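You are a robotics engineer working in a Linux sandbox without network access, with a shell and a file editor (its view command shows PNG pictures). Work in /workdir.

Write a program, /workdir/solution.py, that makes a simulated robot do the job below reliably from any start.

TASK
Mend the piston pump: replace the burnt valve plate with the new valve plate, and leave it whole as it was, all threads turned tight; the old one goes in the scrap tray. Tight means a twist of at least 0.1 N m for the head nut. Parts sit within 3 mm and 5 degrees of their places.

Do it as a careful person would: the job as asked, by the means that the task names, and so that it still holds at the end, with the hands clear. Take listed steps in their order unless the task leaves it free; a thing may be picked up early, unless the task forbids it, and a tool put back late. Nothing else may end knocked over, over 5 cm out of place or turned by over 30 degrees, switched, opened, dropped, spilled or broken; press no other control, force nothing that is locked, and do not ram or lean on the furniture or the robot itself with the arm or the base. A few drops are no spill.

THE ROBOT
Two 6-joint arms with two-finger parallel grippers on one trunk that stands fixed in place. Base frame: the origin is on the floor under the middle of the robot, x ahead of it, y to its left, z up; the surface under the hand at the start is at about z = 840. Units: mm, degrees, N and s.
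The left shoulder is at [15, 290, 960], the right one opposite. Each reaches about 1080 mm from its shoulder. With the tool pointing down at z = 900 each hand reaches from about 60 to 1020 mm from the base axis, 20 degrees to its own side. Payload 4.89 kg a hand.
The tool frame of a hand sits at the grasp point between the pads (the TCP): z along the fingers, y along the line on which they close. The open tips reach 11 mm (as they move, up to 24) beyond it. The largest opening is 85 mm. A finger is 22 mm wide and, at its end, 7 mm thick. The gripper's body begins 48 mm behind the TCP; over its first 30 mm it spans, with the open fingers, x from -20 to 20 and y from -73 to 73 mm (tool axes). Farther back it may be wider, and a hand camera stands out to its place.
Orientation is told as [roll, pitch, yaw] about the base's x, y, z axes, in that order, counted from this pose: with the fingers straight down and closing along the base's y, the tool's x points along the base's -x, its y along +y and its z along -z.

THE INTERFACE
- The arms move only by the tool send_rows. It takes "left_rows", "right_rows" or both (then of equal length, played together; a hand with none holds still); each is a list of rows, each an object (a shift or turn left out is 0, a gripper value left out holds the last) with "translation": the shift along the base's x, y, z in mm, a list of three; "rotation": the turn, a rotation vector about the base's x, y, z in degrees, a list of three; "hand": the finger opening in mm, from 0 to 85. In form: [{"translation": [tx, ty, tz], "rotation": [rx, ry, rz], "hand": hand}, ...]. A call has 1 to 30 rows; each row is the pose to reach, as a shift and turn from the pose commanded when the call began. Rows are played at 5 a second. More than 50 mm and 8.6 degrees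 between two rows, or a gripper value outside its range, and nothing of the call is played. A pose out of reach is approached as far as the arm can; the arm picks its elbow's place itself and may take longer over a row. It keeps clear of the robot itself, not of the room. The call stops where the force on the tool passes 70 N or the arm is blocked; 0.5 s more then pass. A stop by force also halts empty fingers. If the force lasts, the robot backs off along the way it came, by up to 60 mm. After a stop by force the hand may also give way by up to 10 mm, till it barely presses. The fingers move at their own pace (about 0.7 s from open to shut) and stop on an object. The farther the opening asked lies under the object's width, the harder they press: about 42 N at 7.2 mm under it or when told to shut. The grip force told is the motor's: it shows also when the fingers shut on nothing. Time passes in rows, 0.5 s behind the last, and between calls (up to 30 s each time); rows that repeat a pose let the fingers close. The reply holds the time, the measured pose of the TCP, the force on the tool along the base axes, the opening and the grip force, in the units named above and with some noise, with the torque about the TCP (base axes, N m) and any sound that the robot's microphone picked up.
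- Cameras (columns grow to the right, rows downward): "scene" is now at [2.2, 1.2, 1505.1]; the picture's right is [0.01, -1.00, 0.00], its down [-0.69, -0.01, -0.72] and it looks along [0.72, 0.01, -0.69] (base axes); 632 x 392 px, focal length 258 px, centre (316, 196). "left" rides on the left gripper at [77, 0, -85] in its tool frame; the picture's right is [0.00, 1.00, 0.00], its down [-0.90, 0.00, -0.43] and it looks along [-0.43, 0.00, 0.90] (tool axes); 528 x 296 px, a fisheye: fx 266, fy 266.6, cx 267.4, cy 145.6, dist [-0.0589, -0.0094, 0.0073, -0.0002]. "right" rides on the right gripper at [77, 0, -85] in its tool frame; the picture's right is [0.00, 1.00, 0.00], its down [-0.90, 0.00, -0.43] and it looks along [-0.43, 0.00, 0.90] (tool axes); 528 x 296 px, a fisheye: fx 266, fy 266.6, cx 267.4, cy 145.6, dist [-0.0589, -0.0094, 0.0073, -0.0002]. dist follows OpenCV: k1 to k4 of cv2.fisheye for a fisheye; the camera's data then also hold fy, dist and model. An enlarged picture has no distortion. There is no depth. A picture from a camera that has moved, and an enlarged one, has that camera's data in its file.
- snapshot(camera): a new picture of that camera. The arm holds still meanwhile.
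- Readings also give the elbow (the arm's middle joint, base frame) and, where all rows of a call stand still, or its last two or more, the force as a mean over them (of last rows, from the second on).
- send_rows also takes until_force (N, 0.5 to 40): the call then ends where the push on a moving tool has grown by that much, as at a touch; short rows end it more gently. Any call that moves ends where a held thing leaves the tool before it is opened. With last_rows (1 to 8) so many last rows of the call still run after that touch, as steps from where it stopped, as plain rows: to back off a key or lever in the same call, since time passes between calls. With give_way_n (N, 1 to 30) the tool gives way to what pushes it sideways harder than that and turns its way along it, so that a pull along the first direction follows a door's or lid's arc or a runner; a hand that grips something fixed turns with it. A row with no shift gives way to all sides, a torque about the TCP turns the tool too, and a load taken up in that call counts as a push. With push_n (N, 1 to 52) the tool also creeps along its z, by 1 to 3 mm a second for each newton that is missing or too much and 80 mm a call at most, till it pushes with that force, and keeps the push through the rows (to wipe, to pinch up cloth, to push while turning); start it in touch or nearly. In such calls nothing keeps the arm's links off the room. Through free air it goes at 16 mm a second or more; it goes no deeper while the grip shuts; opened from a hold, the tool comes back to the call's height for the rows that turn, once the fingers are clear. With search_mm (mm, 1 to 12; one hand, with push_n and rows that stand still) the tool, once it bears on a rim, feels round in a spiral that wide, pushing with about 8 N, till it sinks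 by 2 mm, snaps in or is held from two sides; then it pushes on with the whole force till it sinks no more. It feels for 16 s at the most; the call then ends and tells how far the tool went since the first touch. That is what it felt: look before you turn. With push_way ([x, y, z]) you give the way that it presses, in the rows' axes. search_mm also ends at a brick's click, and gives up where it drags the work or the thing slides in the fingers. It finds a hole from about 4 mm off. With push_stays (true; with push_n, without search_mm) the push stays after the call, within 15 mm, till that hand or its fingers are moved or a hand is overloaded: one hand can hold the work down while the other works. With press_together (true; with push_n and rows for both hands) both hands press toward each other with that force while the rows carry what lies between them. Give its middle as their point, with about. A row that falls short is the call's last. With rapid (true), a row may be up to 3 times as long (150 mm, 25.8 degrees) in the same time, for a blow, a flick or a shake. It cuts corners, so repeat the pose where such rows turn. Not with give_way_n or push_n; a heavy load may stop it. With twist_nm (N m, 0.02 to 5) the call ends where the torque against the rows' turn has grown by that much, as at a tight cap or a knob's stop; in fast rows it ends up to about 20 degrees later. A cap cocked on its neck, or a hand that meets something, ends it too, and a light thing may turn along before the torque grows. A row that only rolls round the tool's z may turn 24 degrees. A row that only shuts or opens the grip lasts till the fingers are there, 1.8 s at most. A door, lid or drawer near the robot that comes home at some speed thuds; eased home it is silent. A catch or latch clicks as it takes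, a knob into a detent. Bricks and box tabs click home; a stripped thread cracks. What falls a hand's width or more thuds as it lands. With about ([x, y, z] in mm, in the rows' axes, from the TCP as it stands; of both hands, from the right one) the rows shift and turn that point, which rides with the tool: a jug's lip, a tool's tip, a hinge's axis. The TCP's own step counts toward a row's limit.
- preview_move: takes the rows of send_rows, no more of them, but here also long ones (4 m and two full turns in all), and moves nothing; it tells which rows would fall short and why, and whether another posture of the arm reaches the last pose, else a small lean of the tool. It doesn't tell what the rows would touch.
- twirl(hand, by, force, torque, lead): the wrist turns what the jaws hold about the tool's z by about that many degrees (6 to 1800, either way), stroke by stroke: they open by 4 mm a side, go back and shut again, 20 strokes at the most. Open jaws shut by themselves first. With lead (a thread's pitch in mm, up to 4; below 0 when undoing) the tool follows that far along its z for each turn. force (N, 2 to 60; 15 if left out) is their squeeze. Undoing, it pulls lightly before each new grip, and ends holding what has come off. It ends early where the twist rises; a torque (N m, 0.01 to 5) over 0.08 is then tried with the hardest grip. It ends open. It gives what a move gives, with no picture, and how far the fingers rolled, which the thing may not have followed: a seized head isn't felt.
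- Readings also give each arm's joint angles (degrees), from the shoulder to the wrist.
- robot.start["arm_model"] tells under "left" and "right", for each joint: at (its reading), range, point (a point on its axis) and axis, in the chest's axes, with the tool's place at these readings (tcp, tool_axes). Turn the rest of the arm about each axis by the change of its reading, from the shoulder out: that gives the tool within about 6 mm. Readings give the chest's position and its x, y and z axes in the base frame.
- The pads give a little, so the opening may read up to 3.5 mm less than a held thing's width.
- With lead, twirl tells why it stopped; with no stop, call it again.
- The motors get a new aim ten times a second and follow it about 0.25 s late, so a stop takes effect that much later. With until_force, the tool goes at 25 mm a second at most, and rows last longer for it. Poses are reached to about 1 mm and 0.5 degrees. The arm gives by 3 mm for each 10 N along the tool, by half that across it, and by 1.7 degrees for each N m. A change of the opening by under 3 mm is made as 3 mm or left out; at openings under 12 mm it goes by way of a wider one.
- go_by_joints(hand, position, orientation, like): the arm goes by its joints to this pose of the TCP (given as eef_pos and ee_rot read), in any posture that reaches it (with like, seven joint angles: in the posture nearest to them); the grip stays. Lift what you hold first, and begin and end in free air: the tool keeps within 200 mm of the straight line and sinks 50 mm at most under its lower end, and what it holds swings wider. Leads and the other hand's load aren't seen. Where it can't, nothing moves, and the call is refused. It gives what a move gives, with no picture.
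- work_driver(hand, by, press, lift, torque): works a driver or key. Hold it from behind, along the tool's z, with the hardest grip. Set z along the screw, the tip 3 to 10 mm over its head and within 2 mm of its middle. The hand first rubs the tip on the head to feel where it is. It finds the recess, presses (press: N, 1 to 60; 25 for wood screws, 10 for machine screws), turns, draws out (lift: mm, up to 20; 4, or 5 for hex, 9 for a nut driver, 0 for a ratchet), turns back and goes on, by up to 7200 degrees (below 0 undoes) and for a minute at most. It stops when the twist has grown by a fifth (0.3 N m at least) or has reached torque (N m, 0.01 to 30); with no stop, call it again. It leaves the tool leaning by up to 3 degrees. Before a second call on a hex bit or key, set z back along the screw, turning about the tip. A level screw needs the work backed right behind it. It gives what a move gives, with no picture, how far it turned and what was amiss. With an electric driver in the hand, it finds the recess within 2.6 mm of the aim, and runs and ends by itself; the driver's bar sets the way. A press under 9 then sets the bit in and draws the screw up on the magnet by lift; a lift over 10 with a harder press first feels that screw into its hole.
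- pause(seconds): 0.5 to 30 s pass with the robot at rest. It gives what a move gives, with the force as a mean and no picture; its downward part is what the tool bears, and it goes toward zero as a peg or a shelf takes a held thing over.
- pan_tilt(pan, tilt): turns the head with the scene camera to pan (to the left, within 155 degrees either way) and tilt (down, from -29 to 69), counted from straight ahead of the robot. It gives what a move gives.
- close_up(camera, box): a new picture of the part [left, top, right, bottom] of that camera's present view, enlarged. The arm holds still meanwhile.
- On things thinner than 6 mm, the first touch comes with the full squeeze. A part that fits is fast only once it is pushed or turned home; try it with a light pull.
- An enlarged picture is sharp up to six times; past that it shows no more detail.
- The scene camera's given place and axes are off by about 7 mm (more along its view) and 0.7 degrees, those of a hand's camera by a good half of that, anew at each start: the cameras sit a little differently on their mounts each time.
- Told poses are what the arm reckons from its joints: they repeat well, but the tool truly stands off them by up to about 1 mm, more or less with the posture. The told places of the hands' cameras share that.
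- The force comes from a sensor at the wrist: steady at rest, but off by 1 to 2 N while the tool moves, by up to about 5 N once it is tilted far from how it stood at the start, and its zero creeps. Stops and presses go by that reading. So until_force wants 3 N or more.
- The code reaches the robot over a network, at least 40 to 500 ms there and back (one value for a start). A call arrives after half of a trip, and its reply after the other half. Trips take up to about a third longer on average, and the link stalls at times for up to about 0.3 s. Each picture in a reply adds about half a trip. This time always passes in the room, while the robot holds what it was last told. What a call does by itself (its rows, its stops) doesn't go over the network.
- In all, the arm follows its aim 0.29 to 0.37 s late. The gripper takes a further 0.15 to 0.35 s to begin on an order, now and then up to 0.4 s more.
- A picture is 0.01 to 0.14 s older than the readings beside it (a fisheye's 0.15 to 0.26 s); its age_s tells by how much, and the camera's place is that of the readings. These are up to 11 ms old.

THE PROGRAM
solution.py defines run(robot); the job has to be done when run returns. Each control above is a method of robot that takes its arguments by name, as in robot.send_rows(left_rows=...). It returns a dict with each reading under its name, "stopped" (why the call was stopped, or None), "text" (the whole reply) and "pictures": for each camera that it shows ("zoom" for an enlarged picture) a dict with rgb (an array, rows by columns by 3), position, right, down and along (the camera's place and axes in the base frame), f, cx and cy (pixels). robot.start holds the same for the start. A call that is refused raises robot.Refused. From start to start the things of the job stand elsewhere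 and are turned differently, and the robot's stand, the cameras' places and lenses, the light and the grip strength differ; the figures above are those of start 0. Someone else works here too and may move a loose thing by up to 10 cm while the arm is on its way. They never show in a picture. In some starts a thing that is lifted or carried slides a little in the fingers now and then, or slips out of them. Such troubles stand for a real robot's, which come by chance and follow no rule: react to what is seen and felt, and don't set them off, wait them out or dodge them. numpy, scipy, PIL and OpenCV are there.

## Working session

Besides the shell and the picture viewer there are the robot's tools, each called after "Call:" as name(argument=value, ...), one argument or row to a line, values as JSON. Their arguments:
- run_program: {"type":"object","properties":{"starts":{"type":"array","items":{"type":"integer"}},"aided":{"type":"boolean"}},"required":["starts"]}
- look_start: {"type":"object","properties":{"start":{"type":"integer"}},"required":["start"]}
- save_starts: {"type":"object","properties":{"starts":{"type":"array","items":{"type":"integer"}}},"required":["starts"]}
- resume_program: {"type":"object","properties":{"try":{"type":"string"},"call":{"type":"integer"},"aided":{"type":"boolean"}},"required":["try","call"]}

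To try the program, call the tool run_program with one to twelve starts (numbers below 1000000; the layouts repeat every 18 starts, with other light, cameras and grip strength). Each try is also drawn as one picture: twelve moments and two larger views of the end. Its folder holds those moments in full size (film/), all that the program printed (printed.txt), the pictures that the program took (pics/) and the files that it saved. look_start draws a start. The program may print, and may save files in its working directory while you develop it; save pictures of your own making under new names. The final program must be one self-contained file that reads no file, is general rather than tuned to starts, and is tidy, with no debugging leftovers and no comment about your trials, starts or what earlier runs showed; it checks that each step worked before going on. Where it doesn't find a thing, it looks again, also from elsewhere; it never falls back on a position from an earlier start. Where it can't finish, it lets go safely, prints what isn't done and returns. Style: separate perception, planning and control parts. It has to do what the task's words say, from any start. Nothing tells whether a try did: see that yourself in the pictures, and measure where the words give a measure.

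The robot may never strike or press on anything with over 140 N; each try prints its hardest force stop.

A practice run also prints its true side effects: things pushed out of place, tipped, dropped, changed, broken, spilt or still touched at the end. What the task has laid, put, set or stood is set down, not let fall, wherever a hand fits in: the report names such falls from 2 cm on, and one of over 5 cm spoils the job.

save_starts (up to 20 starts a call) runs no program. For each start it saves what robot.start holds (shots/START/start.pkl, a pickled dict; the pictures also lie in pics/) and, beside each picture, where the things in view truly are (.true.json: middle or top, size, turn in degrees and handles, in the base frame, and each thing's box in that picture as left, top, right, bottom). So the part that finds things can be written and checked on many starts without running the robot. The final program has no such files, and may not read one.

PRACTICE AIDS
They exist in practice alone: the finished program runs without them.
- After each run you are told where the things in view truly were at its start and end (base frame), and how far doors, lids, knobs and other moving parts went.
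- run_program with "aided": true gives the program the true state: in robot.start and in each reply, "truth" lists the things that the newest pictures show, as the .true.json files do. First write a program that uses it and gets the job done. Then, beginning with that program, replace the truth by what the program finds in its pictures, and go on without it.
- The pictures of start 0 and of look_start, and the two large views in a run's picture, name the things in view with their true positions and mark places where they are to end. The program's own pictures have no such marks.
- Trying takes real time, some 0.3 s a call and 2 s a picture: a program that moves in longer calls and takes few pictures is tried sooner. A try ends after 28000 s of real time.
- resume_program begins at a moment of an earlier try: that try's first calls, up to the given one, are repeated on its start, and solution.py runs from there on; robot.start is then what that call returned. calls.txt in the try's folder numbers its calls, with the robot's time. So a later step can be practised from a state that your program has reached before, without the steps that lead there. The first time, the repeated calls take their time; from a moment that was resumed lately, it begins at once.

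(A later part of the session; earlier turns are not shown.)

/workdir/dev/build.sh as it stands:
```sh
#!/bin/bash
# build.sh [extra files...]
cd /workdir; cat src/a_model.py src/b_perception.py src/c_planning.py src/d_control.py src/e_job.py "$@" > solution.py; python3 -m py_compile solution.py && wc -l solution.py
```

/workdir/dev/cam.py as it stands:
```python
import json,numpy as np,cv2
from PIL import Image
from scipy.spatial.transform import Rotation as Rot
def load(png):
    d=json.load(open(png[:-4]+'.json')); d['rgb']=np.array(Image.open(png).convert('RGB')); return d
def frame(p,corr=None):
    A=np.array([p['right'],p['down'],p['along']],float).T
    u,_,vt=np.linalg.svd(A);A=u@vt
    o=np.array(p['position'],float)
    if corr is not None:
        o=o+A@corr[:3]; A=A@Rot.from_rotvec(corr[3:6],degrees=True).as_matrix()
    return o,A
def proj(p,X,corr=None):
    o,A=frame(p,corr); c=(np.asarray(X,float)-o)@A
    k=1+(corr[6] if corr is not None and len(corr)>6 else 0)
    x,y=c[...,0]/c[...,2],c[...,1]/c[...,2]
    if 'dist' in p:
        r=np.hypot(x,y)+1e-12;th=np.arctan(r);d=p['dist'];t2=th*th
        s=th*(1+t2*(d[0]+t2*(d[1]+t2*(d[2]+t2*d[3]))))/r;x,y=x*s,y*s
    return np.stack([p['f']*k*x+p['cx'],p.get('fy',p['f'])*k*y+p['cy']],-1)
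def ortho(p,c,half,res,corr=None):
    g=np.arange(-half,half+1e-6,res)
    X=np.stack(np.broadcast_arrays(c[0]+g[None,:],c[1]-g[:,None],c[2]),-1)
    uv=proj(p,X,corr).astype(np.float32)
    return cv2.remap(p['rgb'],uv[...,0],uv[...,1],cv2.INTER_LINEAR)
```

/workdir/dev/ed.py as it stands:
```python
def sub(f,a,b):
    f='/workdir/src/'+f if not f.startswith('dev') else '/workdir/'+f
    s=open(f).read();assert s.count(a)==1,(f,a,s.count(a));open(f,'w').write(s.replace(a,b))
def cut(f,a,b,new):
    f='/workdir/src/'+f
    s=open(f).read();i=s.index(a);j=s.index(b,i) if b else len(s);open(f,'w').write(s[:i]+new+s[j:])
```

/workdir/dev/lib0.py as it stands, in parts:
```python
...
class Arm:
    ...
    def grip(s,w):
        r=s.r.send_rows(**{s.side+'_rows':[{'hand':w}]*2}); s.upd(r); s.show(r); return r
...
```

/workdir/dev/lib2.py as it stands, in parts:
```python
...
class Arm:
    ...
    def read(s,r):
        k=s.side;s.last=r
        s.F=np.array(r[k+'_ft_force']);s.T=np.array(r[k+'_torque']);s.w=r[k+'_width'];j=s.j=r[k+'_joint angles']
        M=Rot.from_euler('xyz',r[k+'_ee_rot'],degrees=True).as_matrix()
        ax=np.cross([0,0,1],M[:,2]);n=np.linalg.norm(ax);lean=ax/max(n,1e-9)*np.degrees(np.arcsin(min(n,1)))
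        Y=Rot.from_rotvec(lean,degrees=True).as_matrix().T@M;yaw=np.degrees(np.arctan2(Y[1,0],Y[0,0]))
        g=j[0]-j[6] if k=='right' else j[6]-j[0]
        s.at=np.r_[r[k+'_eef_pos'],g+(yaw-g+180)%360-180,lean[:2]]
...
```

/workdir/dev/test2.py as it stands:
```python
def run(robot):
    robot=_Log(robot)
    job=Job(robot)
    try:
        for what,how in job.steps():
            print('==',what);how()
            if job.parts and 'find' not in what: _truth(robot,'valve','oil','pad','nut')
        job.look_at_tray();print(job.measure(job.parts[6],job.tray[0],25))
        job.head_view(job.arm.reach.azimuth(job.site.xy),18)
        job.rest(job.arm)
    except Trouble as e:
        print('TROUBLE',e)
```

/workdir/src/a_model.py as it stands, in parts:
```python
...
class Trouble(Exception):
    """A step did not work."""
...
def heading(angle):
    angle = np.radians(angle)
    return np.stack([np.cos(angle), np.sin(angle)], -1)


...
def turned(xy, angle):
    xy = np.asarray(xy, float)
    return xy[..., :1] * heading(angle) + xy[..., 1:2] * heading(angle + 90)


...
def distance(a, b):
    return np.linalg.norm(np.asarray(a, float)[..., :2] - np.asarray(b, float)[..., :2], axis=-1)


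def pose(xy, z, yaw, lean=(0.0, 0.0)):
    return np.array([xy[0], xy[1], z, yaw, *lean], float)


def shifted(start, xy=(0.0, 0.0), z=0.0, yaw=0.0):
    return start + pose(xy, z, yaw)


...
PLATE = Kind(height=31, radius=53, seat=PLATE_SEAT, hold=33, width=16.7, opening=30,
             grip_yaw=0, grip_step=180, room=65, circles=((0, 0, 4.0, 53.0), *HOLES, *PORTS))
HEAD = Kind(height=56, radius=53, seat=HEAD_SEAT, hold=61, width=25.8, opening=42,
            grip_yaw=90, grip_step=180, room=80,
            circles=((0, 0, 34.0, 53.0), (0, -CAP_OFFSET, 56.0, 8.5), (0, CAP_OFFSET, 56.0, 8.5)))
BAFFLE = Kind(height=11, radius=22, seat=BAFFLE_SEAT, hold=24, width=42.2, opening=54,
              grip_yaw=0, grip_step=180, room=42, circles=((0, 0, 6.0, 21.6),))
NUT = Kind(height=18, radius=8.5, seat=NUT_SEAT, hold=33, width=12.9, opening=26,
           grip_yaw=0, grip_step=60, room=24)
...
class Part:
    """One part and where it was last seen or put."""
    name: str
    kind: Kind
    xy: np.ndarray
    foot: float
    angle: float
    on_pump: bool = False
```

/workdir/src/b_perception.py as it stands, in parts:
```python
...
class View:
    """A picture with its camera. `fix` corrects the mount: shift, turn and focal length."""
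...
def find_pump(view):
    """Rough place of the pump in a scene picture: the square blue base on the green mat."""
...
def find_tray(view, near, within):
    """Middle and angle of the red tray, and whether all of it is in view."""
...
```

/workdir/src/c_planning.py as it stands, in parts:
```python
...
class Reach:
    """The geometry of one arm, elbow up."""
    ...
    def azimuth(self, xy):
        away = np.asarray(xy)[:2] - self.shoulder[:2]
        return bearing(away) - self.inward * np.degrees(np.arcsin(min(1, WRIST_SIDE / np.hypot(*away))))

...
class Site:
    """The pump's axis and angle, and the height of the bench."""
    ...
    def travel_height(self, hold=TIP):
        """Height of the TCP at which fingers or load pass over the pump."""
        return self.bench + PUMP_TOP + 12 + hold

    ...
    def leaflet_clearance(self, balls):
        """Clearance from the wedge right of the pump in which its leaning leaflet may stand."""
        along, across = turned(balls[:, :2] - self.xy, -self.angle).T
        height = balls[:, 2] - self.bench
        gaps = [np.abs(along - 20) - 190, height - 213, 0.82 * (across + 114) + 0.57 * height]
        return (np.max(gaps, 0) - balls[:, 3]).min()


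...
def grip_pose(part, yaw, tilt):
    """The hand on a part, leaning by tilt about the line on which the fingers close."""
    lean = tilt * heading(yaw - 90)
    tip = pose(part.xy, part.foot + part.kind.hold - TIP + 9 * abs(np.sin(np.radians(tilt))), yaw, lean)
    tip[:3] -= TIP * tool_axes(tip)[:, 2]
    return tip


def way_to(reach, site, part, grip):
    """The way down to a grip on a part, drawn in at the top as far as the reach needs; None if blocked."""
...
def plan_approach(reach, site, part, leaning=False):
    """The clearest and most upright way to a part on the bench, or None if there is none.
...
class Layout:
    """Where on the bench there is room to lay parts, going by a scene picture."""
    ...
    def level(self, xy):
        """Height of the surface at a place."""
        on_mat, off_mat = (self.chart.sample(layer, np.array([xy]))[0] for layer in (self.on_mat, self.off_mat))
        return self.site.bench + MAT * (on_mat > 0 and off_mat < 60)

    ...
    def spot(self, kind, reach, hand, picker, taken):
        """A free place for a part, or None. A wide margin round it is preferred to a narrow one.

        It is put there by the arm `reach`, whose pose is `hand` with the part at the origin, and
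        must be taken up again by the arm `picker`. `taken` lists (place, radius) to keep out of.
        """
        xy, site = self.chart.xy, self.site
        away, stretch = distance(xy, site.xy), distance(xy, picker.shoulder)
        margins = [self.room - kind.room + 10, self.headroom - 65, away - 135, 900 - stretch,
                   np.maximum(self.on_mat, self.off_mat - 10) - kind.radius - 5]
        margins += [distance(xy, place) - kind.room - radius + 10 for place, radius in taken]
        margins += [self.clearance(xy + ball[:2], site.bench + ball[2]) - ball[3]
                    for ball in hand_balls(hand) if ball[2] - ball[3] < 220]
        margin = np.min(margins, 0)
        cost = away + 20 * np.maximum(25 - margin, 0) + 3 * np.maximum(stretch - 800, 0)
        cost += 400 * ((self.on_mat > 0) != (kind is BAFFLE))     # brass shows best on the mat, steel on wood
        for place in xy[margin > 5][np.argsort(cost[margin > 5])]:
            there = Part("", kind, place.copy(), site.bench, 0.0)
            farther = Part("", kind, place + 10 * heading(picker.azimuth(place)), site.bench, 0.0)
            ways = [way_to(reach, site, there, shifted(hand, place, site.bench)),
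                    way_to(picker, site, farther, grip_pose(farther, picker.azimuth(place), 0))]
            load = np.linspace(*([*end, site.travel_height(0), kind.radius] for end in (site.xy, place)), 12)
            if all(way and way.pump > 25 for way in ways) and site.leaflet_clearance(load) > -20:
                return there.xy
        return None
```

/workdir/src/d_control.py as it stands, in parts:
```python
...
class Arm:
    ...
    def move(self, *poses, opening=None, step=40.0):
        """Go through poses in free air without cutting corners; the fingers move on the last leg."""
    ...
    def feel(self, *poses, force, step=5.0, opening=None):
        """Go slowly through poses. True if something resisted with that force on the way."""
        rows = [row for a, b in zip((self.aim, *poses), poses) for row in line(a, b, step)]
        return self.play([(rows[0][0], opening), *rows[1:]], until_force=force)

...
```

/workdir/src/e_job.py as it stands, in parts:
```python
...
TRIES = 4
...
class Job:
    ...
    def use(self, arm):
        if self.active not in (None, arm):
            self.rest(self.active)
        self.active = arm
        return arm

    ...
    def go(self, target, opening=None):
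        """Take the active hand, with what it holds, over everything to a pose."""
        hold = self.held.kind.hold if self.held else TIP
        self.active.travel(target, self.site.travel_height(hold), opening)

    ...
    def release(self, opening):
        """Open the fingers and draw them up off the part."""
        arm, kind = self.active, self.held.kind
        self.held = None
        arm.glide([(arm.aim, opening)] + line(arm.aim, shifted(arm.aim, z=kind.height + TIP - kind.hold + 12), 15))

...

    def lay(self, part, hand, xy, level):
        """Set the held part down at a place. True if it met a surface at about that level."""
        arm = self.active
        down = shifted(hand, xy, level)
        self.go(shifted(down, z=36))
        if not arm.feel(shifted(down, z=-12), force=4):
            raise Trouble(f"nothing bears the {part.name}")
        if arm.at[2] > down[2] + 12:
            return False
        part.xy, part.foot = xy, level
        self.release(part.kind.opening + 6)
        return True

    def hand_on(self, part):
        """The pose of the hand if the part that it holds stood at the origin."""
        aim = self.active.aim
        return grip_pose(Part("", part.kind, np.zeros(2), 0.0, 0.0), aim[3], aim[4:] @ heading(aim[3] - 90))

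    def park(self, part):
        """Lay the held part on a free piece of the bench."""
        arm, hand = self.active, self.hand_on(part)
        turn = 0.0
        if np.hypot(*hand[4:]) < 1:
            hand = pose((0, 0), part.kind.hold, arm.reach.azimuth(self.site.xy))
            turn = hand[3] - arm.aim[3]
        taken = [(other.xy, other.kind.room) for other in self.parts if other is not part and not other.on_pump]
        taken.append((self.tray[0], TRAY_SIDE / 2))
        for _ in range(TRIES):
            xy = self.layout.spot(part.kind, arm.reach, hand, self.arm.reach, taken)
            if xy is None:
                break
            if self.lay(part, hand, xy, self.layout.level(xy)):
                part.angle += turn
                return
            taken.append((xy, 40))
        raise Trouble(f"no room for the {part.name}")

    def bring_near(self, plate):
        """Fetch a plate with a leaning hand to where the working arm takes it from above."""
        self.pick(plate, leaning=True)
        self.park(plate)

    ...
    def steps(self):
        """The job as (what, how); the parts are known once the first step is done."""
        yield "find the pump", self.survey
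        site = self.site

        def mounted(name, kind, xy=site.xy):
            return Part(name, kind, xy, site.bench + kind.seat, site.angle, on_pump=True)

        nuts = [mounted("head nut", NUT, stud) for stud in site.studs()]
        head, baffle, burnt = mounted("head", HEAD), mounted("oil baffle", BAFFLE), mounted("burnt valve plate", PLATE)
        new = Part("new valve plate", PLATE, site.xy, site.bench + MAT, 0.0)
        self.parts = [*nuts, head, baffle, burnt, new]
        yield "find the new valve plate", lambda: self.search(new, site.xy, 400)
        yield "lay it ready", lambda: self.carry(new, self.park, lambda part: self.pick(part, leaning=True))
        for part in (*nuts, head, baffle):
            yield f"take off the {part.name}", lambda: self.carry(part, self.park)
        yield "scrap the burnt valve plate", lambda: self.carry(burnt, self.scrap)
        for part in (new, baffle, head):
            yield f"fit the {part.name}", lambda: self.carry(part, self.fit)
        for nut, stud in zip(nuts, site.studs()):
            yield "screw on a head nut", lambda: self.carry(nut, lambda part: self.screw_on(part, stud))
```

View /workdir/pics/a.png

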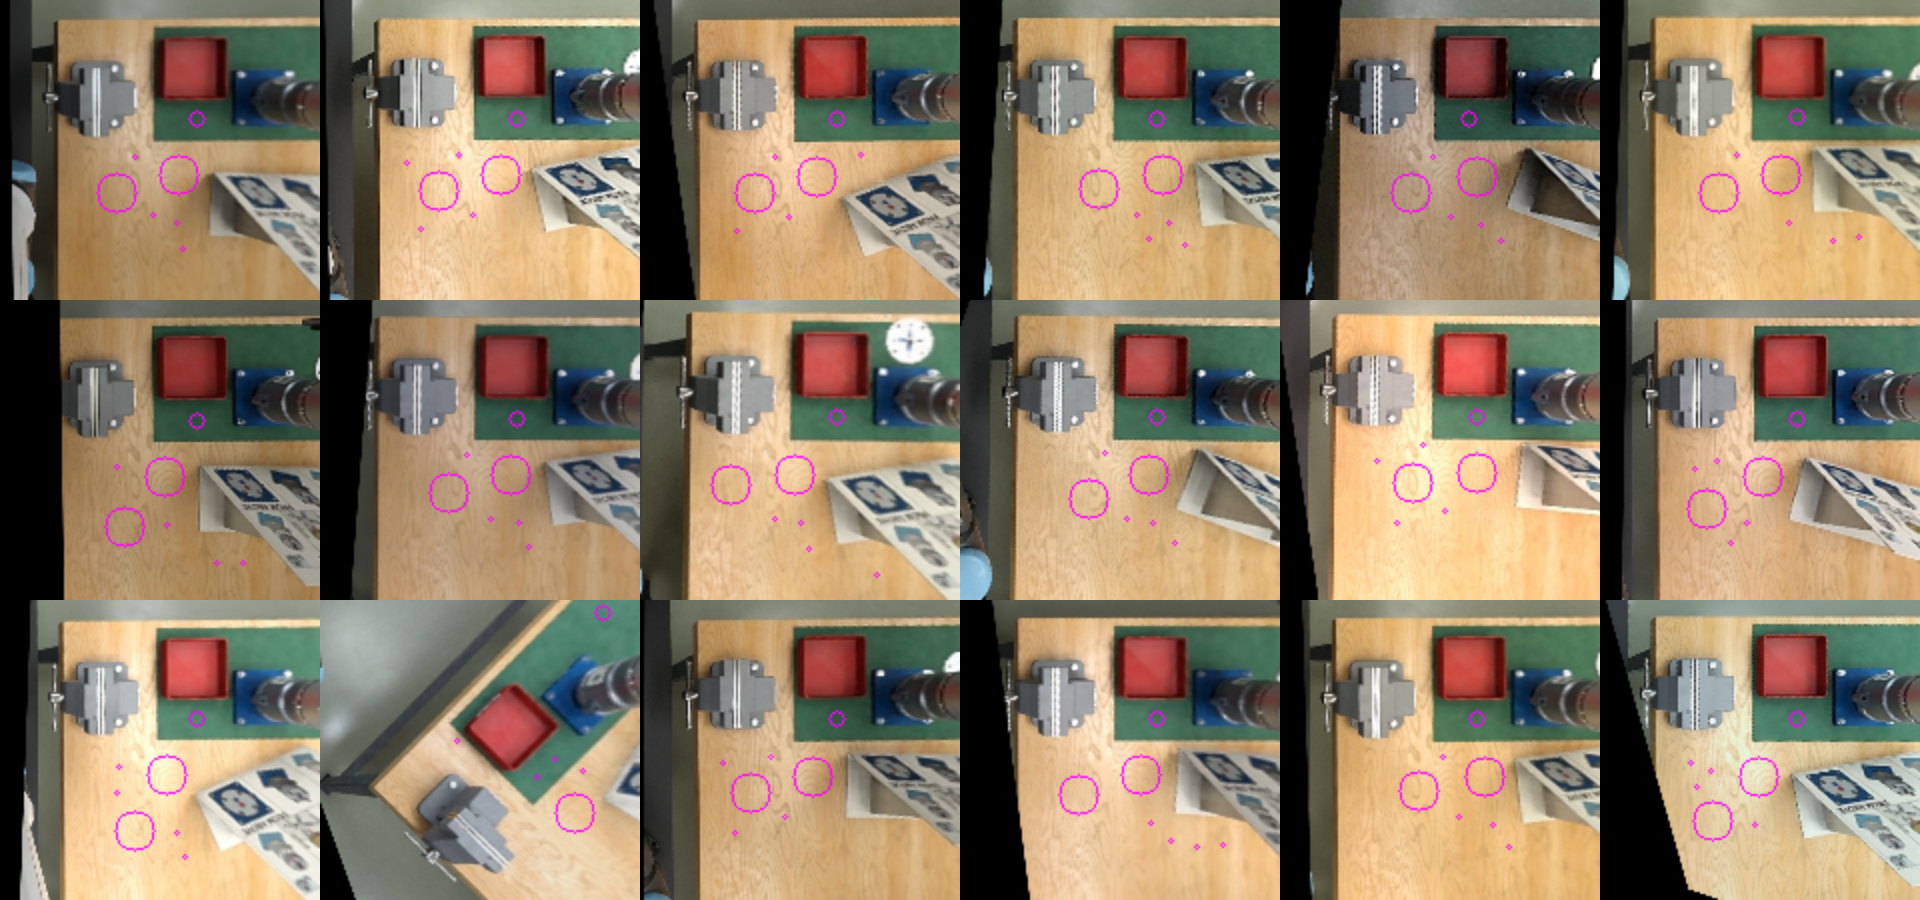

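```bash
cd /workdir && cat > /tmp/e3.py <<'EOF'
import sys;sys.path.insert(0,'/workdir/dev')
from ed import *
sub('c_planning.py','site.travel_height(0), kind.radius]','site.travel_height(0), 25]')
sub('c_planning.py','site.leaflet_clearance(load) > -20','site.leaflet_clearance(load) > 0')
EOF
python3 /tmp/e3.py
cat > dev/t6.py <<'EOF'
import sys,glob,pickle,json;sys.path.insert(0,'dev')
from cam import load
from PIL import Image
exec(''.join(open(f'src/{n}.py').read() for n in ('a_model','b_perception','c_planning')))
st=pickle.load(open('shots/0/start.pkl','rb'))
R={s:Reach(s,st) for s in ('left','right')}
ims=[]
for s in range(18):
    p=load(f'shots/{s}/pics/000_scene.png');v=View(p)
    T={t['name']:t for f in glob.glob(f'shots/{s}/pics/*.true.json') for t in json.load(open(f))['things']}
    C=np.array(T['pad head']['centre'][:2],float);a=T['pad head']['yaw']-180
    pl=T.get('valve plate',{'centre':[*(C+[200,20])],'yaw':10})
    seen=find_pump(v);tr=find_tray(v,seen,300);site=Site(C,a,840);tray=(tr[0]+C-seen,tr[1])
    L=Layout(v,seen,site,tray);arm=R['left' if C[1]>-50 else 'right']
    new=Part('',PLATE,np.array(pl['centre'][:2],float),842,pl['yaw'])
    ws=[(w.merit,n,w) for n in R for w in [plan_approach(R[n],site,new,True)] if w];_,n,w=max(ws,key=lambda x:x[0])
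    tilt=w.grip[4:]@heading(w.grip[3]-90)
    taken=[(tray[0],75)];im=L.chart.rgb.astype(np.uint8).copy();out=[]
    for k in (PLATE,HEAD,BAFFLE,NUT,NUT,NUT,NUT):
        hand=pose((0,0),k.hold,arm.azimuth(C));r=arm
        if k is PLATE: r=R[n];hand=grip_pose(Part('',k,np.zeros(2),0,0),w.grip[3],tilt)
        xy=L.spot(k,r,hand,arm,taken)
        if xy is None: out.append(None);continue
        taken.append((xy,k.room));out.append((*turned(xy-C,-a).round().astype(int).tolist(),int(L.level(xy)-840)))
        cv2.circle(im,tuple(((xy-L.chart.xy[0,0])/5).astype(int).tolist()),int(k.radius/5),(255,0,255),1)
    print(s,n[0],round(w.grip[3]),round(tilt),round(w.pump),round(w.leaflet),out);ims.append(cv2.resize(im[::-1][70:220,10:170],None,fx=2,fy=2))
Image.fromarray(np.vstack([np.hstack(ims[i:i+6]) for i in (0,6,12)])).save('pics/a.png')
EOF
time python3 dev/t6.py
```

```text
0 r 76 20 32 9 [(-195, -195, 0), (-355, -185, 0), (-150, -55, 2), (-240, -290, 0), (-305, -295, 0), (-270, -350, 0), (-370, -305, 0)]
1 l -42 5 31 136 [(-185, -195, 0), (-345, -160, 0), (-150, -55, 2), (-270, -255, 0), (-330, -280, 0), (-395, -270, 0), (-375, -330, 0)]
2 r 58 15 24 -1 [(-195, -200, 0), (-355, -170, 0), (-150, -55, 2), (-110, -150, 0), (-270, -275, 0), (-330, -295, 0), (-395, -285, 0)]
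3 l -28 22 34 122 [(-130, -195, 0), (-290, -190, 0), (-150, -55, 2), (-240, -300, 0), (-305, -310, 0), (-365, -285, 0), (-405, -215, 0)]
4 l -44 18 42 138 [(-145, -200, 0), (-305, -180, 0), (-170, -55, 2), (-225, -270, 0), (-285, -300, 0), (-350, -290, 0), (-310, -360, 0)]
5 l -82 30 31 148 [(-190, -195, 0), (-350, -180, 0), (-150, -50, 2), (-250, -280, 0), (-310, -300, 0), (-270, -350, 0), (-375, -300, 0)]
6 l -71 22 50 161 [(-225, -200, 0), (-385, -185, 0), (-150, -60, 2), (-240, -305, 0), (-300, -275, 0), (-295, -340, 0), (-355, -310, 0)]
7 l -30 15 39 131 [(-160, -195, 0), (-320, -175, 0), (-150, -55, 2), (-240, -265, 0), (-300, -295, 0), (-270, -350, 0), (-365, -285, 0)]
8 l -63 2 32 200 [(-250, -195, 0), (-410, -180, 0), (-150, -50, 2), (-240, -300, 0), (-305, -285, 0), (-285, -345, 0), (-370, -295, 0)]
9 l -21 22 39 133 [(-165, -195, 0), (-325, -170, 0), (-150, -50, 2), (-245, -265, 0), (-305, -290, 0), (-270, -345, 0), (-370, -280, 0)]
10 l -50 15 33 106 [(-150, -190, 0), (-310, -170, 0), (-150, -50, 2), (-230, -260, 0), (-295, -290, 0), (-360, -280, 0), (-430, -160, 0)]
11 l -44 40 32 98 [(-245, -260, 0), (-375, -165, 0), (-150, -55, 2), (-215, -155, 0), (-345, -290, 0), (-270, -135, 0), (-395, -330, 0)]
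12 l -62 40 118 166 [(-240, -295, 0), (-355, -180, 0), (-150, -55, 2), (-185, -150, 0), (-235, -190, 0), (-125, -135, 0), (-345, -300, 0)]
13 l 14 10 169 138 [(-209, -202, 0), (198, 92, 2), (-148, -71, 2), (-131, -145, 0), (-293, -159, 0), (-290, 134, 0), (-311, -219, 0)]
14 l -41 8 33 131 [(-205, -200, 0), (-365, -165, 0), (-150, -55, 2), (-290, -260, 0), (-350, -285, 0), (-240, -300, 0), (-415, -275, 0)]
15 r 76 15 29 26 [(-190, -195, 0), (-350, -180, 0), (-150, -55, 2), (-250, -280, 0), (-310, -300, 0), (-270, -350, 0), (-370, -320, 0)]
16 l -57 20 66 163 [(-125, -200, 0), (-285, -195, 0), (-150, -55, 2), (-240, -305, 0), (-305, -315, 0), (-405, -185, 0), (-365, -285, 0)]
17 l -38 18 61 140 [(-240, -220, 0), (-395, -175, 0), (-150, -55, 2), (-325, -280, 0), (-275, -320, 0), (-345, -340, 0), (-380, -285, 0)]
real	1m4.556s
user	1m3.554s
sys	0m0.263s
```

```bash
cd /workdir && cat > /tmp/e4.py <<'EOF'
import sys;sys.path.insert(0,'/workdir/dev')
from ed import *
sub('a_model.py','''    on_pump: bool = False
''','''    on_pump: bool = False
    spot: np.ndarray = None     # the place on the bench that is kept free for it
''')
cut('e_job.py','    def lay(','    def bring_near','''    def lay(self, part, hand, xy, level):
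        """Set the held part down at a place. True if it met a surface at about that level."""
        arm, down = self.active, shifted(hand, xy, level)
        way = way_to(arm.reach, self.site, Part("", part.kind, xy, level, 0.0), down)
        if way is None:
            return False
        self.go(way.top)
        arm.move(way.hover, shifted(down, z=36))
        borne = arm.feel(shifted(down, z=-12), force=4) and arm.at[2] < down[2] + 12
        if borne:
            part.xy, part.foot = xy, level
            self.release(part.kind.opening + 6)
        arm.move(way.hover, way.top)
        return borne

    def upright_hand(self, kind):
        """The pose of the active hand, upright and unwound, on a part that stands at the origin."""
        return pose((0, 0), kind.hold, self.active.reach.azimuth(self.site.xy))

    def reserve(self, part, hand, avoid=()):
        """Choose a free place on the bench for a part, unless it has one."""
        others = [other for other in self.parts if other is not part]
        taken = [(self.tray[0], TRAY_SIDE / 2), *((xy, 40) for xy in avoid)]
        taken += [(other.spot if other.on_pump else other.xy, other.kind.room)
                  for other in others if other.spot is not None or not other.on_pump]
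        if part.spot is None or any(distance(part.spot, xy) < part.kind.room + radius - 10 for xy, radius in taken):
            part.spot = self.layout.spot(part.kind, self.active.reach, hand, self.arm.reach, taken)
        if part.spot is None:
            raise Trouble(f"no room for the {part.name}")

    def park(self, part):
        """Lay the held part on a free piece of the bench."""
        yaw, lean = self.active.aim[3], self.active.aim[4:]
        hand = self.upright_hand(part.kind)
        if np.hypot(*lean) > 1:
            hand = grip_pose(Part("", part.kind, np.zeros(2), 0.0, 0.0), yaw, lean @ heading(yaw - 90))
        part.angle += hand[3] - yaw
        blocked = []
        for _ in range(TRIES):
            self.reserve(part, hand, blocked)
            if self.lay(part, hand, part.spot, self.layout.level(part.spot)):
                return
            blocked.append(part.spot)
        raise Trouble(f"the {part.name} could not be laid down")

    def make_room(self, parts):
        """Keep places free for parts that are to come off, so that the job is not begun in vain."""
        self.use(self.arm)
        for part in parts:
            self.reserve(part, self.upright_hand(part.kind))

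''')
sub('e_job.py','''        for part in (*nuts, head, baffle):
''','''        yield "find room for the parts", lambda: self.make_room([head, baffle, *nuts])
        for part in (*nuts, head, baffle):
''')
EOF
python3 /tmp/e4.py; dev/build.sh dev/log.py dev/test2.py
```

```text
1302 solution.py
```

Call:
run_program(
  starts=[1],
  aided=true,
)

```text
start 1: the program ran to its end; ended at 1017 s after 353 calls; force stops 0; side effects: none; picture: runs/019_start1/film.png
truly, at the start (base frame, mm): valve plate middle [892.0, 67.0, 857.0], turned 78.0 degrees; pad head middle [725.0, 0.0, 1000.0], turned 180.0 degrees; head nut middle [697.0, -34.0, 1015.0], turned -180.0 degrees; head nut middle [753.0, -34.0, 1015.0], turned -180.0 degrees; head nut middle [759.0, 28.0, 1015.0], turned -180.0 degrees; head nut middle [691.0, 28.0, 1015.0], turned -180.0 degrees; scrap top [542.0, 75.0, 846.0], turned 180.0 degrees; vice jaw middle [260.0, 10.0, 910.0], slid to 0.0 (shut 0.0, open 80.0); scrap tray middle [542.0, 75.0, 856.0], turned 180.0 degrees
truly, at the end (base frame, mm): valve plate middle [724.0, 0.0, 983.0], turned 180.0 degrees; pad head middle [726.0, -1.0, 1000.0], turned -180.0 degrees; head nut middle [697.0, -34.0, 1015.0], turned 97.0 degrees; head nut middle [753.0, -34.0, 1015.0], turned 112.0 degrees; head nut middle [759.0, 28.0, 1015.0], turned -5.0 degrees; head nut middle [691.0, 28.0, 1015.0], turned 112.0 degrees; burnt valve plate middle [545.0, 75.0, 861.0], turned -154.0 degrees; scrap top [542.0, 75.0, 846.0], turned 180.0 degrees; left carton flap middle [613.0, -775.0, 1081.0], turned to 100.0 degrees (shut 0.0, open 190.0)
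truly, parts that move: vice jaw slides from 0 (shut) to 80 (open) mm: 0 at the start, 0 to 0 on the way, 0 at the end; left carton flap turns from 0 (shut) to 190 (open) degrees: 100 at the start, 100 to 100 on the way, 100 at the end; spare ring pliers grip turns from 0 (shut) to 9 (open) degrees: -0 at the start, -0 to -0 on the way, -0 at the end; vice screw bar turns from 0 (shut) to 200 (open) degrees: 0 at the start, 0 to 0 on the way, 0 at the end
F [1.1, 0.1, 1.0] Tz 0.14 w 13.3 31   real 1277
340 993.8 l tighten<run_down<screw_on 3 [753.5, -33.7, 1041.2] [-0.2, 0.2, -130.9] F [0.6, 0.1, 1.0] Tz 0.22 w 13.3 30   real 1282
341 995.5 l release<screw_on<<lambda> 3 [753.3, -33.8, 1062.8] [-0.2, 0.2, -131.4] F [0.4, 1.0, 0.4] Tz -0.01 w 19.2 0   real 1287
      T ['valve plate', [724.0, 0.0, 983.0], 180.0, 0, [968.0, 999.0]]
      T ['oil baffle', [724.0, 0.0, 992.0], -180.0, 0, [987.0, 998.0]]
      T ['pad head', [726.0, -1.0, 1000.0], -180.0, 0, [972.0, 1028.0]]
      T ['head nut', [697.0, -34.0, 1015.0], 97.0, 0, [1006.0, 1024.0]]
      T ['head nut', [753.0, -34.0, 1015.0], 112.0, 0, [1006.0, 1024.0]]
      T ['head nut', [759.0, 28.0, 1015.0], -5.0, 0, [1006.0, 1024.0]]
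      T ['head nut', [691.0, 28.0, 1015.0], 112.0, 0, [1006.0, 1024.0]]
      T ['burnt valve plate', [545.0, 75.0, 861.0], -154.0, 0, [846.0, 877.0]]
342 999.7 l move<travel<go 17 [642.2, 35.2, 1075.6] [0.0, -0.2, -22.4] F [0.6, 0.4, 0.8] Tz 0.02 w 19.2 0   real 1290
343 snapshot snapshot<look_at_tray {'camera': 'left'} real 1291
    find_tray [[545.23, 74.87], 130] -> [[556.23, 75.37], 90.0, False] 0.0s
344 1000.7 l move<travel<go 1 [653.3, 35.9, 1076.5] [0.0, -0.1, -22.0] F [0.6, 1.1, 0.5] Tz 0.0 w 19.2 0   real 1291
345 snapshot snapshot<look_at_tray {'camera': 'left'} real 1292
    find_tray [[556.23, 75.37], 130] -> [[567.09, 74.13], 85.24, False] 0.0s
346 1004.0 l move<travel<go 12 [600.7, -25.5, 1076.0] [0.1, -0.1, -71.6] F [1.0, 0.5, 0.4] Tz 0.03 w 19.2 0   real 1294
347 snapshot snapshot<look_at_tray {'camera': 'left'} real 1295
    find_tray [[567.09, 74.13], 130] -> [[537.59, 50.63], 90.0, False] 0.0s
348 1007.1 l move<travel<go 11 [633.0, 96.0, 1076.3] [-0.1, 0.2, 25.1] F [0.2, -0.3, 0.8] Tz 0.01 w 19.2 0   real 1297
349 snapshot snapshot<look_at_tray {'camera': 'left'} real 1298
    find_tray [[537.59, 50.63], 130] -> [[542.59, 73.63], 90.0, True] 0.0s
350 close_up close_up<measure {'camera': 'left', 'box': [209, 0, 356, 147]} real 1299
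    measure_disc [[542.59, 73.63], 845.0, 25, -0.1] -> [542.82, 73.88, 25.44] 0.0s
True
351 1010.5 l move<travel<go 9 [747.8, -9.7, 1088.3] [0.1, 0.2, -22.4] F [0.8, 0.9, 1.1] Tz 0.01 w 85.2 0   real 1301
352 close_up close_up<head_view {'camera': 'left', 'box': [168, 0, 364, 196]} real 1302
    measure_disc [[725.23, -0.13], 971.0, 18] -> [725.38, -0.29, 0.18] 0.0s
353 1016.6 l move<travel<rest 25 [359.4, 479.9, 1289.7] [0.0, 0.2, 37.3] F [0.5, 0.7, 0.7] Tz 0.01 w 85.2 0   real 1306
```

View /workdir/runs/019_start1/film.png

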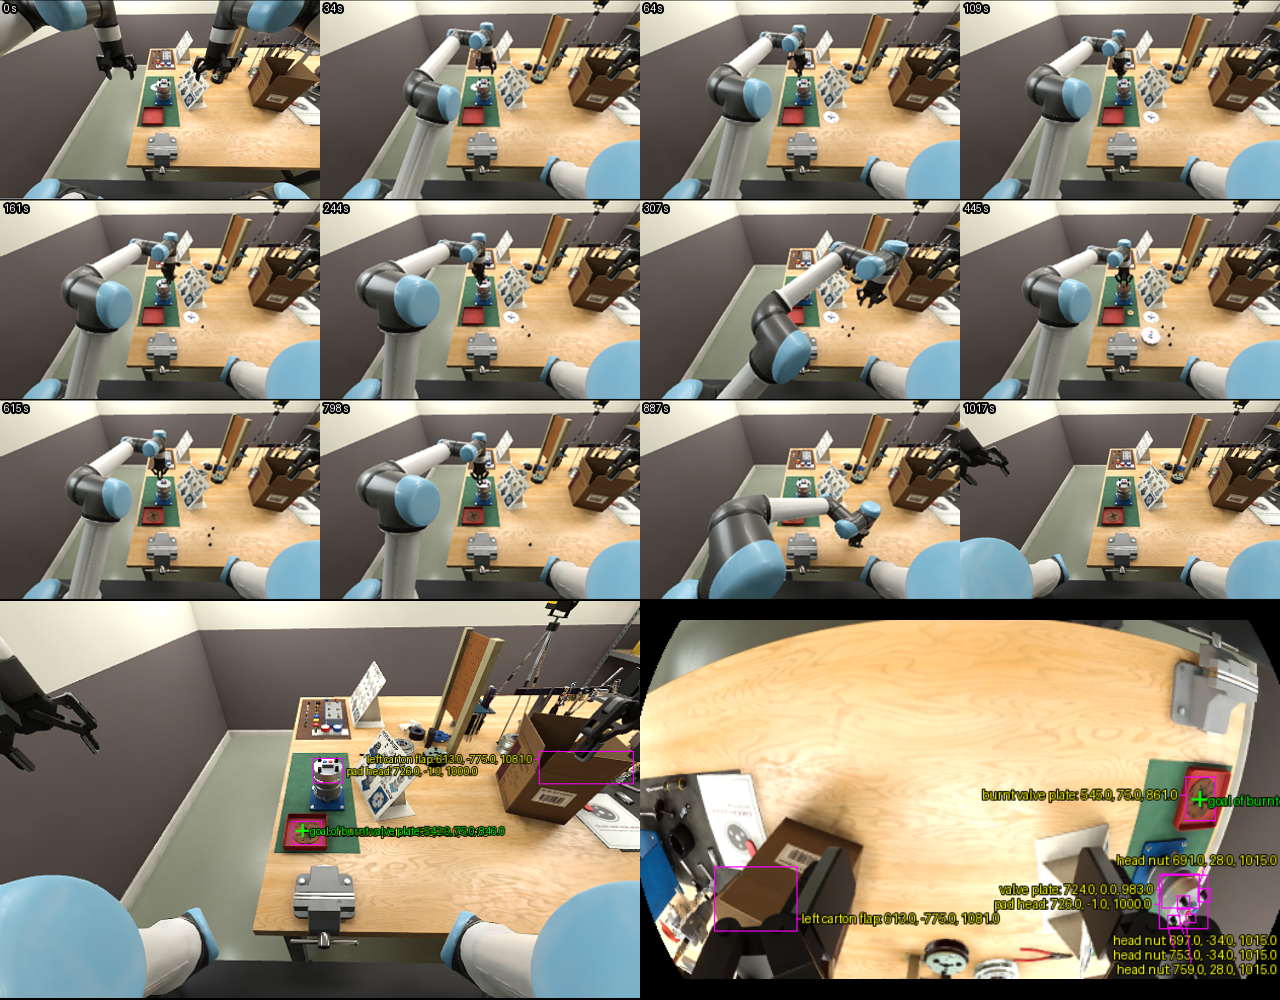

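```bash
cd /workdir; ls runs/019_start1 runs/019_start1/pics | head -80; sed -n '/take off the head$/,/screw on/p' runs/019_start1/printed.txt | grep -v "T \['head nut" | cut -c1-190
```

```text
runs/019_start1:
calls.txt
film
film.png
pics
printed.txt
solution.py

runs/019_start1/pics:
000_left.json
000_left.png
000_right.json
000_right.png
000_scene.json
000_scene.png
003_scene.json
003_scene.png
006_zoom.json
006_zoom.png
008_zoom.json
008_zoom.png
010_zoom.json
010_zoom.png
013_zoom.json
013_zoom.png
015_zoom.json
015_zoom.png
018_zoom.json
018_zoom.png
020_zoom.json
020_zoom.png
028_left.json
028_left.png
029_zoom.json
029_zoom.png
032_zoom.json
032_zoom.png
165_left.json
165_left.png
167_left.json
167_left.png
169_left.json
169_left.png
171_left.json
171_left.png
180_zoom.json
180_zoom.png
192_zoom.json
192_zoom.png
204_zoom.json
204_zoom.png
216_zoom.json
216_zoom.png
262_zoom.json
262_zoom.png
306_zoom.json
306_zoom.png
348_zoom.json
348_zoom.png
395_left.json
395_left.png
397_left.json
397_left.png
399_left.json
399_left.png
401_left.json
401_left.png
402_zoom.json
402_zoom.png
404_zoom.json
404_zoom.png
== take off the head
105 397.2 l move<travel<go 20 [725.4, 0.4, 1067.3] [0.1, -0.1, -90.2] F [0.5, -0.6, 0.3] Tz 0.0 w 42.0 0   real 509
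106 399.5 l feel<reach_down<lift_off 8 [725.2, -0.0, 1032.3] [0.2, -0.1, -90.2] F [-0.2, 0.2, 0.9] Tz 0.01 w 42.0 0   real 510
107 401.1 l fingers<clasp<lift_off 1 [725.1, -0.0, 1032.2] [0.1, -0.1, -90.2] F [-2.2, 0.6, 2.8] Tz 0.02 w 26.0 30   real 513
108 403.8 l feel<lift_off<take 10 [725.5, -0.5, 1077.6] [0.1, -0.1, -90.2] F [-0.6, 0.3, -5.7] Tz -0.02 w 26.0 31   real 517
109 408.1 l move<travel<go 18 [379.8, -160.6, 1104.1] [0.1, 0.1, -22.7] F [0.3, -0.2, -5.1] Tz -0.02 w 26.0 31   real 522
110 410.2 l move<lay<park 7 [380.5, -160.4, 936.4] [0.1, 0.0, -22.7] F [0.0, -0.2, -5.1] Tz -0.01 w 26.0 30   real 524
111 412.7 l feel<lay<park 10 [380.4, -160.4, 900.2] [0.1, 0.1, -22.7] F [-0.1, -0.6, -3.9] Tz -0.02 w 26.0 30 TOUCH  real 527
112 414.6 l release<lay<park 4 [380.2, -159.8, 932.1] [0.1, 0.0, -22.2] F [-0.3, -0.7, 0.3] Tz -0.02 w 48.8 0   real 529
113 416.7 l move<lay<park 7 [380.2, -160.6, 1103.9] [0.1, 0.0, -22.2] F [0.2, -0.1, 0.6] Tz -0.04 w 48.8 0   real 530
      T ['valve plate', [541.0, -195.0, 855.0], 78.0, 0, [840.0, 871.0]]
      T ['pad head', [380.0, -160.0, 868.0], -112.0, 0, [840.0, 896.0]]
== take off the oil baffle
114 420.1 l move<travel<go 13 [725.2, -0.0, 1067.9] [0.1, 0.2, -0.1] F [-0.2, 0.1, 0.6] Tz -0.01 w 54.9 0   real 532
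115 423.4 l feel<reach_down<lift_off 13 [725.4, -0.1, 1009.5] [0.1, 0.1, -0.1] F [-0.1, -0.6, 1.0] Tz -0.01 w 54.9 0   real 535
116 425.5 l fingers<clasp<lift_off 1 [725.4, -0.1, 1009.7] [0.1, 0.1, -0.1] F [0.1, -0.6, 0.8] Tz -0.02 w 41.6 31   real 537
117 427.6 l feel<lift_off<take 7 [725.2, 0.0, 1041.3] [0.1, 0.1, -0.1] F [-0.2, -0.8, 0.0] Tz -0.02 w 41.6 30   real 540
118 430.4 l move<travel<go 10 [575.3, -50.5, 1066.8] [0.1, 0.1, -22.3] F [0.5, -0.2, 0.1] Tz -0.02 w 41.6 31   real 544
119 432.5 l move<lay<park 7 [575.3, -49.8, 901.1] [-0.1, -0.4, -22.8] F [-0.3, -0.2, 0.5] Tz 0.0 w 41.6 31   real 547
120 435.0 l feel<lay<park 10 [575.1, -50.0, 864.8] [-0.1, -0.3, -22.8] F [-0.1, -0.6, 2.1] Tz 0.0 w 42.0 31 TOUCH  real 551
121 436.9 l release<lay<park 3 [575.0, -49.9, 888.6] [-0.2, 0.0, -22.4] F [-0.4, -0.8, 0.6] Tz -0.01 w 60.1 0   real 552
122 439.1 l move<lay<park 7 [575.6, -50.1, 1066.7] [-0.2, 0.0, -22.4] F [-0.5, -0.2, 0.2] Tz 0.0 w 60.1 0   real 554
      T ['valve plate', [541.0, -195.0, 855.0], 78.0, 0, [840.0, 871.0]]
      T ['pad head', [380.0, -160.0, 868.0], -112.0, 0, [840.0, 896.0]]
== scrap the burnt valve plate
123 441.6 l move<travel<go 9 [724.6, 0.2, 1067.7] [-0.3, 0.1, -0.2] F [-0.1, -1.4, 0.9] Tz -0.02 w 30.0 0   real 555
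124 445.1 l feel<reach_down<lift_off 14 [725.3, -0.4, 1000.3] [0.3, 0.0, -0.2] F [-0.1, -0.2, 1.1] Tz 0.01 w 30.0 0   real 558
125 446.4 l fingers<clasp<lift_off 1 [725.4, -0.3, 1000.0] [0.3, 0.0, -0.2] F [0.0, -0.5, 0.9] Tz -0.01 w 16.8 31   real 560
126 449.1 l feel<lift_off<take 10 [725.6, -0.2, 1049.9] [0.3, 0.0, -0.2] F [-0.2, -0.9, -2.2] Tz 0.0 w 16.8 31   real 564
127 451.6 l move<travel<go 9 [640.2, 35.5, 1075.1] [0.3, 0.0, -22.2] F [0.6, -0.9, -2.0] Tz -0.01 w 16.8 30   real 567
128 snapshot snapshot<look_at_tray<scrap {'camera': 'left'} real 567
    find_tray [[543.23, 75.87], 130] -> [[557.23, 76.37], 90.0, False] 0.0s
129 452.7 l move<travel<go 1 [654.8, 37.5, 1076.1] [0.2, 0.0, -21.8] F [-0.6, -0.7, -1.7] Tz -0.01 w 16.8 31   real 568
130 snapshot snapshot<look_at_tray<scrap {'camera': 'left'} real 569
    find_tray [[557.23, 76.37], 130] -> [[562.23, 75.37], 90.0, False] 0.0s
131 456.0 l move<travel<go 12 [595.1, -24.9, 1076.3] [0.2, 0.0, -71.7] F [0.1, 0.1, -2.4] Tz -0.01 w 16.8 30   real 573
132 snapshot snapshot<look_at_tray<scrap {'camera': 'left'} real 574
    find_tray [[562.23, 75.37], 130] -> [[538.73, 51.87], 90.0, False] 0.0s
133 460.7 l move<travel<go 19 [633.5, 96.6, 1075.9] [0.0, -0.1, 25.3] F [0.2, -0.7, -2.7] Tz -0.01 w 16.8 30   real 579
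134 snapshot snapshot<look_at_tray<scrap {'camera': 'left'} real 580
    find_tray [[538.73, 51.87], 130] -> [[545.23, 74.87], -0.0, True] 0.0s
135 462.1 l move<travel<go 3 [545.8, 74.9, 1075.5] [0.0, -0.1, 25.4] F [0.1, 0.1, -1.8] Tz -0.02 w 16.8 31   real 581
136 464.2 l move<lay<scrap 7 [545.5, 74.5, 914.2] [0.0, -0.2, 25.4] F [0.2, -0.3, -1.6] Tz 0.01 w 16.8 31   real 584
137 466.8 l feel<lay<scrap 10 [545.3, 75.2, 877.8] [0.0, -0.1, 25.3] F [0.3, -0.2, -1.4] Tz 0.0 w 16.8 31 TOUCH  real 587
138 468.7 l release<lay<scrap 4 [545.4, 75.2, 912.8] [0.0, -0.2, 25.3] F [0.5, -0.6, 0.6] Tz -0.02 w 36.4 0   real 589
139 470.9 l move<lay<scrap 7 [545.2, 75.2, 1075.6] [0.0, 0.1, 24.8] F [-0.1, -0.2, 0.4] Tz 0.0 w 36.4 0   real 590
      T ['valve plate', [541.0, -195.0, 855.0], 78.0, 0, [840.0, 871.0]]
      T ['oil baffle', [575.0, -50.0, 847.0], 158.0, 0, [842.0, 853.0]]
      T ['pad head', [380.0, -160.0, 868.0], -112.0, 0, [840.0, 896.0]]
      T ['burnt valve plate', [545.0, 75.0, 861.0], -154.0, 0, [846.0, 877.0]]
== fit the new valve plate
140 474.6 l move<travel<go 15 [539.5, -195.3, 1076.3] [-0.2, 0.2, -102.5] F [0.2, 0.2, 1.3] Tz 0.0 w 85.2 0   real 593
141 476.1 l move<pick<take 4 [540.2, -195.4, 933.2] [-0.1, 0.1, -102.5] F [-0.5, -0.8, 1.4] Tz 0.0 w 85.2 0   real 595
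142 close_up close_up<measure<pick {'camera': 'left', 'box': [166, 24, 370, 228]} real 595
    measure_disc [[540.23, -195.13], 839.0, 14, 257.6] -> [540.74, -195.74, 257.57] 0.0s
143 479.6 l feel<reach_down<pick 13 [541.4, -195.6, 871.8] [-0.2, 0.1, -102.5] F [0.9, -0.8, 0.8] Tz 0.01 w 30.0 0   real 598
144 480.9 l fingers<clasp<pick 1 [541.3, -195.5, 871.8] [-0.2, 0.1, -102.5] F [0.3, -1.0, 1.1] Tz 0.0 w 16.8 31   real 599
145 482.2 l move<pick<take 3 [540.9, -195.1, 896.7] [-0.2, 0.1, -102.5] F [-0.4, -0.7, -2.4] Tz -0.01 w 16.8 31   real 601
146 484.3 l move<pick<take 7 [540.4, -195.6, 1076.3] [-0.1, 0.0, -102.5] F [0.4, -0.4, -2.5] Tz -0.01 w 16.8 31   real 604
147 490.0 l move<travel<go 25 [725.0, 0.1, 1064.8] [0.1, 0.1, -0.2] F [0.2, -0.6, -2.4] Tz 0.02 w 16.8 31   real 611
148 492.6 l feel<fit<carry 9 [725.7, 0.0, 1041.0] [0.1, 0.1, -0.1] F [0.2, -0.5, -2.3] Tz -0.01 w 16.8 30   real 614
149 495.4 l feel<fit<carry 10 [725.2, -0.0, 999.5] [0.1, 0.0, -0.1] F [-0.2, -0.7, -0.9] Tz 0.0 w 16.8 31 TOUCH  real 618
150 497.3 l release<fit<carry 4 [725.2, 0.1, 1034.9] [0.1, 0.0, -0.2] F [0.2, -0.6, 0.7] Tz -0.01 w 30.4 0   real 620
      T ['valve plate', [725.0, 0.0, 983.0], 180.0, 0, [968.0, 999.0]]
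      T ['oil baffle', [575.0, -50.0, 847.0], 158.0, 0, [842.0, 853.0]]
      T ['pad head', [380.0, -160.0, 868.0], -112.0, 0, [840.0, 896.0]]
      T ['burnt valve plate', [545.0, 75.0, 861.0], -154.0, 0, [846.0, 877.0]]
== fit the oil baffle
151 500.1 l move<travel<go 10 [575.6, -50.2, 1066.9] [0.1, -0.1, -22.5] F [0.3, -0.7, 0.1] Tz -0.02 w 84.8 0   real 621
152 501.6 l move<pick<take 4 [575.1, -50.9, 914.4] [0.0, 0.0, -22.5] F [0.2, -0.4, 1.0] Tz 0.0 w 84.8 0   real 622
153 close_up close_up<measure<pick {'camera': 'left', 'box': [204, 75, 333, 204]} real 623
    measure_disc [[575.23, -50.13], 841.0, 14, -22.46] -> [577.68, -51.18, -22.46] 0.0s
154 504.6 l feel<reach_down<pick 11 [577.5, -51.3, 864.6] [0.0, 0.0, -22.5] F [-0.1, -0.1, 1.4] Tz 0.01 w 54.0 0   real 625
155 506.8 l fingers<clasp<pick 1 [577.5, -51.3, 864.7] [0.0, 0.0, -22.5] F [-0.1, -0.2, 1.9] Tz 0.01 w 41.6 31   real 627
156 508.1 l move<pick<take 3 [577.4, -51.2, 890.2] [0.0, 0.0, -22.5] F [0.7, -0.5, -0.1] Tz -0.01 w 41.6 30   real 629
157 510.2 l move<pick<take 7 [575.6, -50.0, 1067.1] [0.0, 0.1, -22.5] F [0.2, -0.5, -0.2] Tz -0.01 w 41.6 30   real 632
158 513.3 l move<travel<go 12 [724.7, 0.3, 1040.3] [0.0, 0.0, 0.1] F [-0.3, -1.0, 0.6] Tz 0.0 w 41.6 31   real 637
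159 516.0 l feel<fit<carry 10 [726.5, 0.0, 1015.5] [0.0, -0.1, 0.1] F [3.7, -0.4, 0.5] Tz 0.01 w 41.6 30   real 641
160 517.5 l feel<fit<carry 3 [726.7, 0.2, 1009.4] [0.0, -0.1, 0.1] F [4.0, -1.3, 1.5] Tz 0.02 w 41.6 30 TOUCH  real 644
161 519.6 l release<fit<carry 3 [725.1, -0.0, 1033.4] [0.0, 0.0, 0.1] F [0.6, -0.3, 0.3] Tz -0.02 w 54.0 0   real 646
      T ['valve plate', [724.0, 0.0, 983.0], 180.0, 0, [968.0, 999.0]]
      T ['oil baffle', [724.0, 0.0, 992.0], -180.0, 0, [987.0, 998.0]]
      T ['pad head', [380.0, -160.0, 868.0], -112.0, 0, [840.0, 896.0]]
      T ['burnt valve plate', [545.0, 75.0, 861.0], -154.0, 0, [846.0, 877.0]]
== fit the head
162 523.6 l move<travel<go 16 [380.0, -160.0, 1103.5] [0.1, -0.2, -22.4] F [0.0, -0.4, 0.1] Tz -0.01 w 85.2 0   real 648
163 525.1 l move<pick<take 4 [380.2, -159.8, 957.8] [0.0, 0.0, -22.4] F [0.0, -0.3, 1.9] Tz 0.01 w 85.2 0   real 650
164 close_up close_up<measure<pick {'camera': 'left', 'box': [170, 26, 361, 217]} real 650
    measure_disc [[380.23, -160.13], 839.0, 14, 67.54] -> [380.08, -160.06, 67.78] 0.0s
165 528.4 l feel<reach_down<pick 12 [380.1, -160.2, 900.2] [0.0, 0.0, -22.4] F [0.1, -0.4, 1.5] Tz 0.01 w 41.6 0   real 653
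166 530.3 l fingers<clasp<pick 1 [380.1, -160.2, 900.3] [0.0, 0.0, -22.4] F [0.0, 0.4, 1.5] Tz 0.07 w 26.0 31   real 655
167 531.6 l move<pick<take 3 [380.3, -160.1, 925.5] [0.0, 0.0, -22.4] F [0.4, -0.7, -5.8] Tz 0.01 w 26.0 30   real 657
168 533.7 l move<pick<take 7 [380.2, -159.8, 1104.1] [0.0, 0.0, -22.4] F [0.6, 0.0, -5.2] Tz -0.02 w 26.0 31   real 659
169 539.2 l move<travel<go 24 [725.7, -0.0, 1093.4] [-0.1, 0.0, -89.9] F [0.5, -0.3, -3.9] Tz 0.02 w 26.0 30   real 665
170 542.0 l feel<fit<carry 10 [725.9, -0.5, 1069.5] [-0.1, 0.1, -89.9] F [0.1, 0.2, -5.1] Tz -0.02 w 26.0 31   real 669
171 544.5 l feel<fit<carry 9 [725.6, -0.6, 1032.1] [-0.1, 0.0, -89.9] F [0.5, 0.0, -4.4] Tz 0.0 w 26.0 31 TOUCH  real 672
172 546.4 l release<fit<carry 4 [725.4, -0.6, 1064.3] [-0.1, 0.0, -89.9] F [0.1, -0.1, 0.5] Tz 0.0 w 42.8 0   real 674
      T ['valve plate', [724.0, 0.0, 983.0], 180.0, 0, [968.0, 999.0]]
      T ['oil baffle', [724.0, 0.0, 992.0], -180.0, 0, [987.0, 998.0]]
      T ['pad head', [726.0, -1.0, 1000.0], -180.0, 0, [972.0, 1028.0]]
      T ['burnt valve plate', [545.0, 75.0, 861.0], -154.0, 0, [846.0, 877.0]]
== screw on a head nut
```

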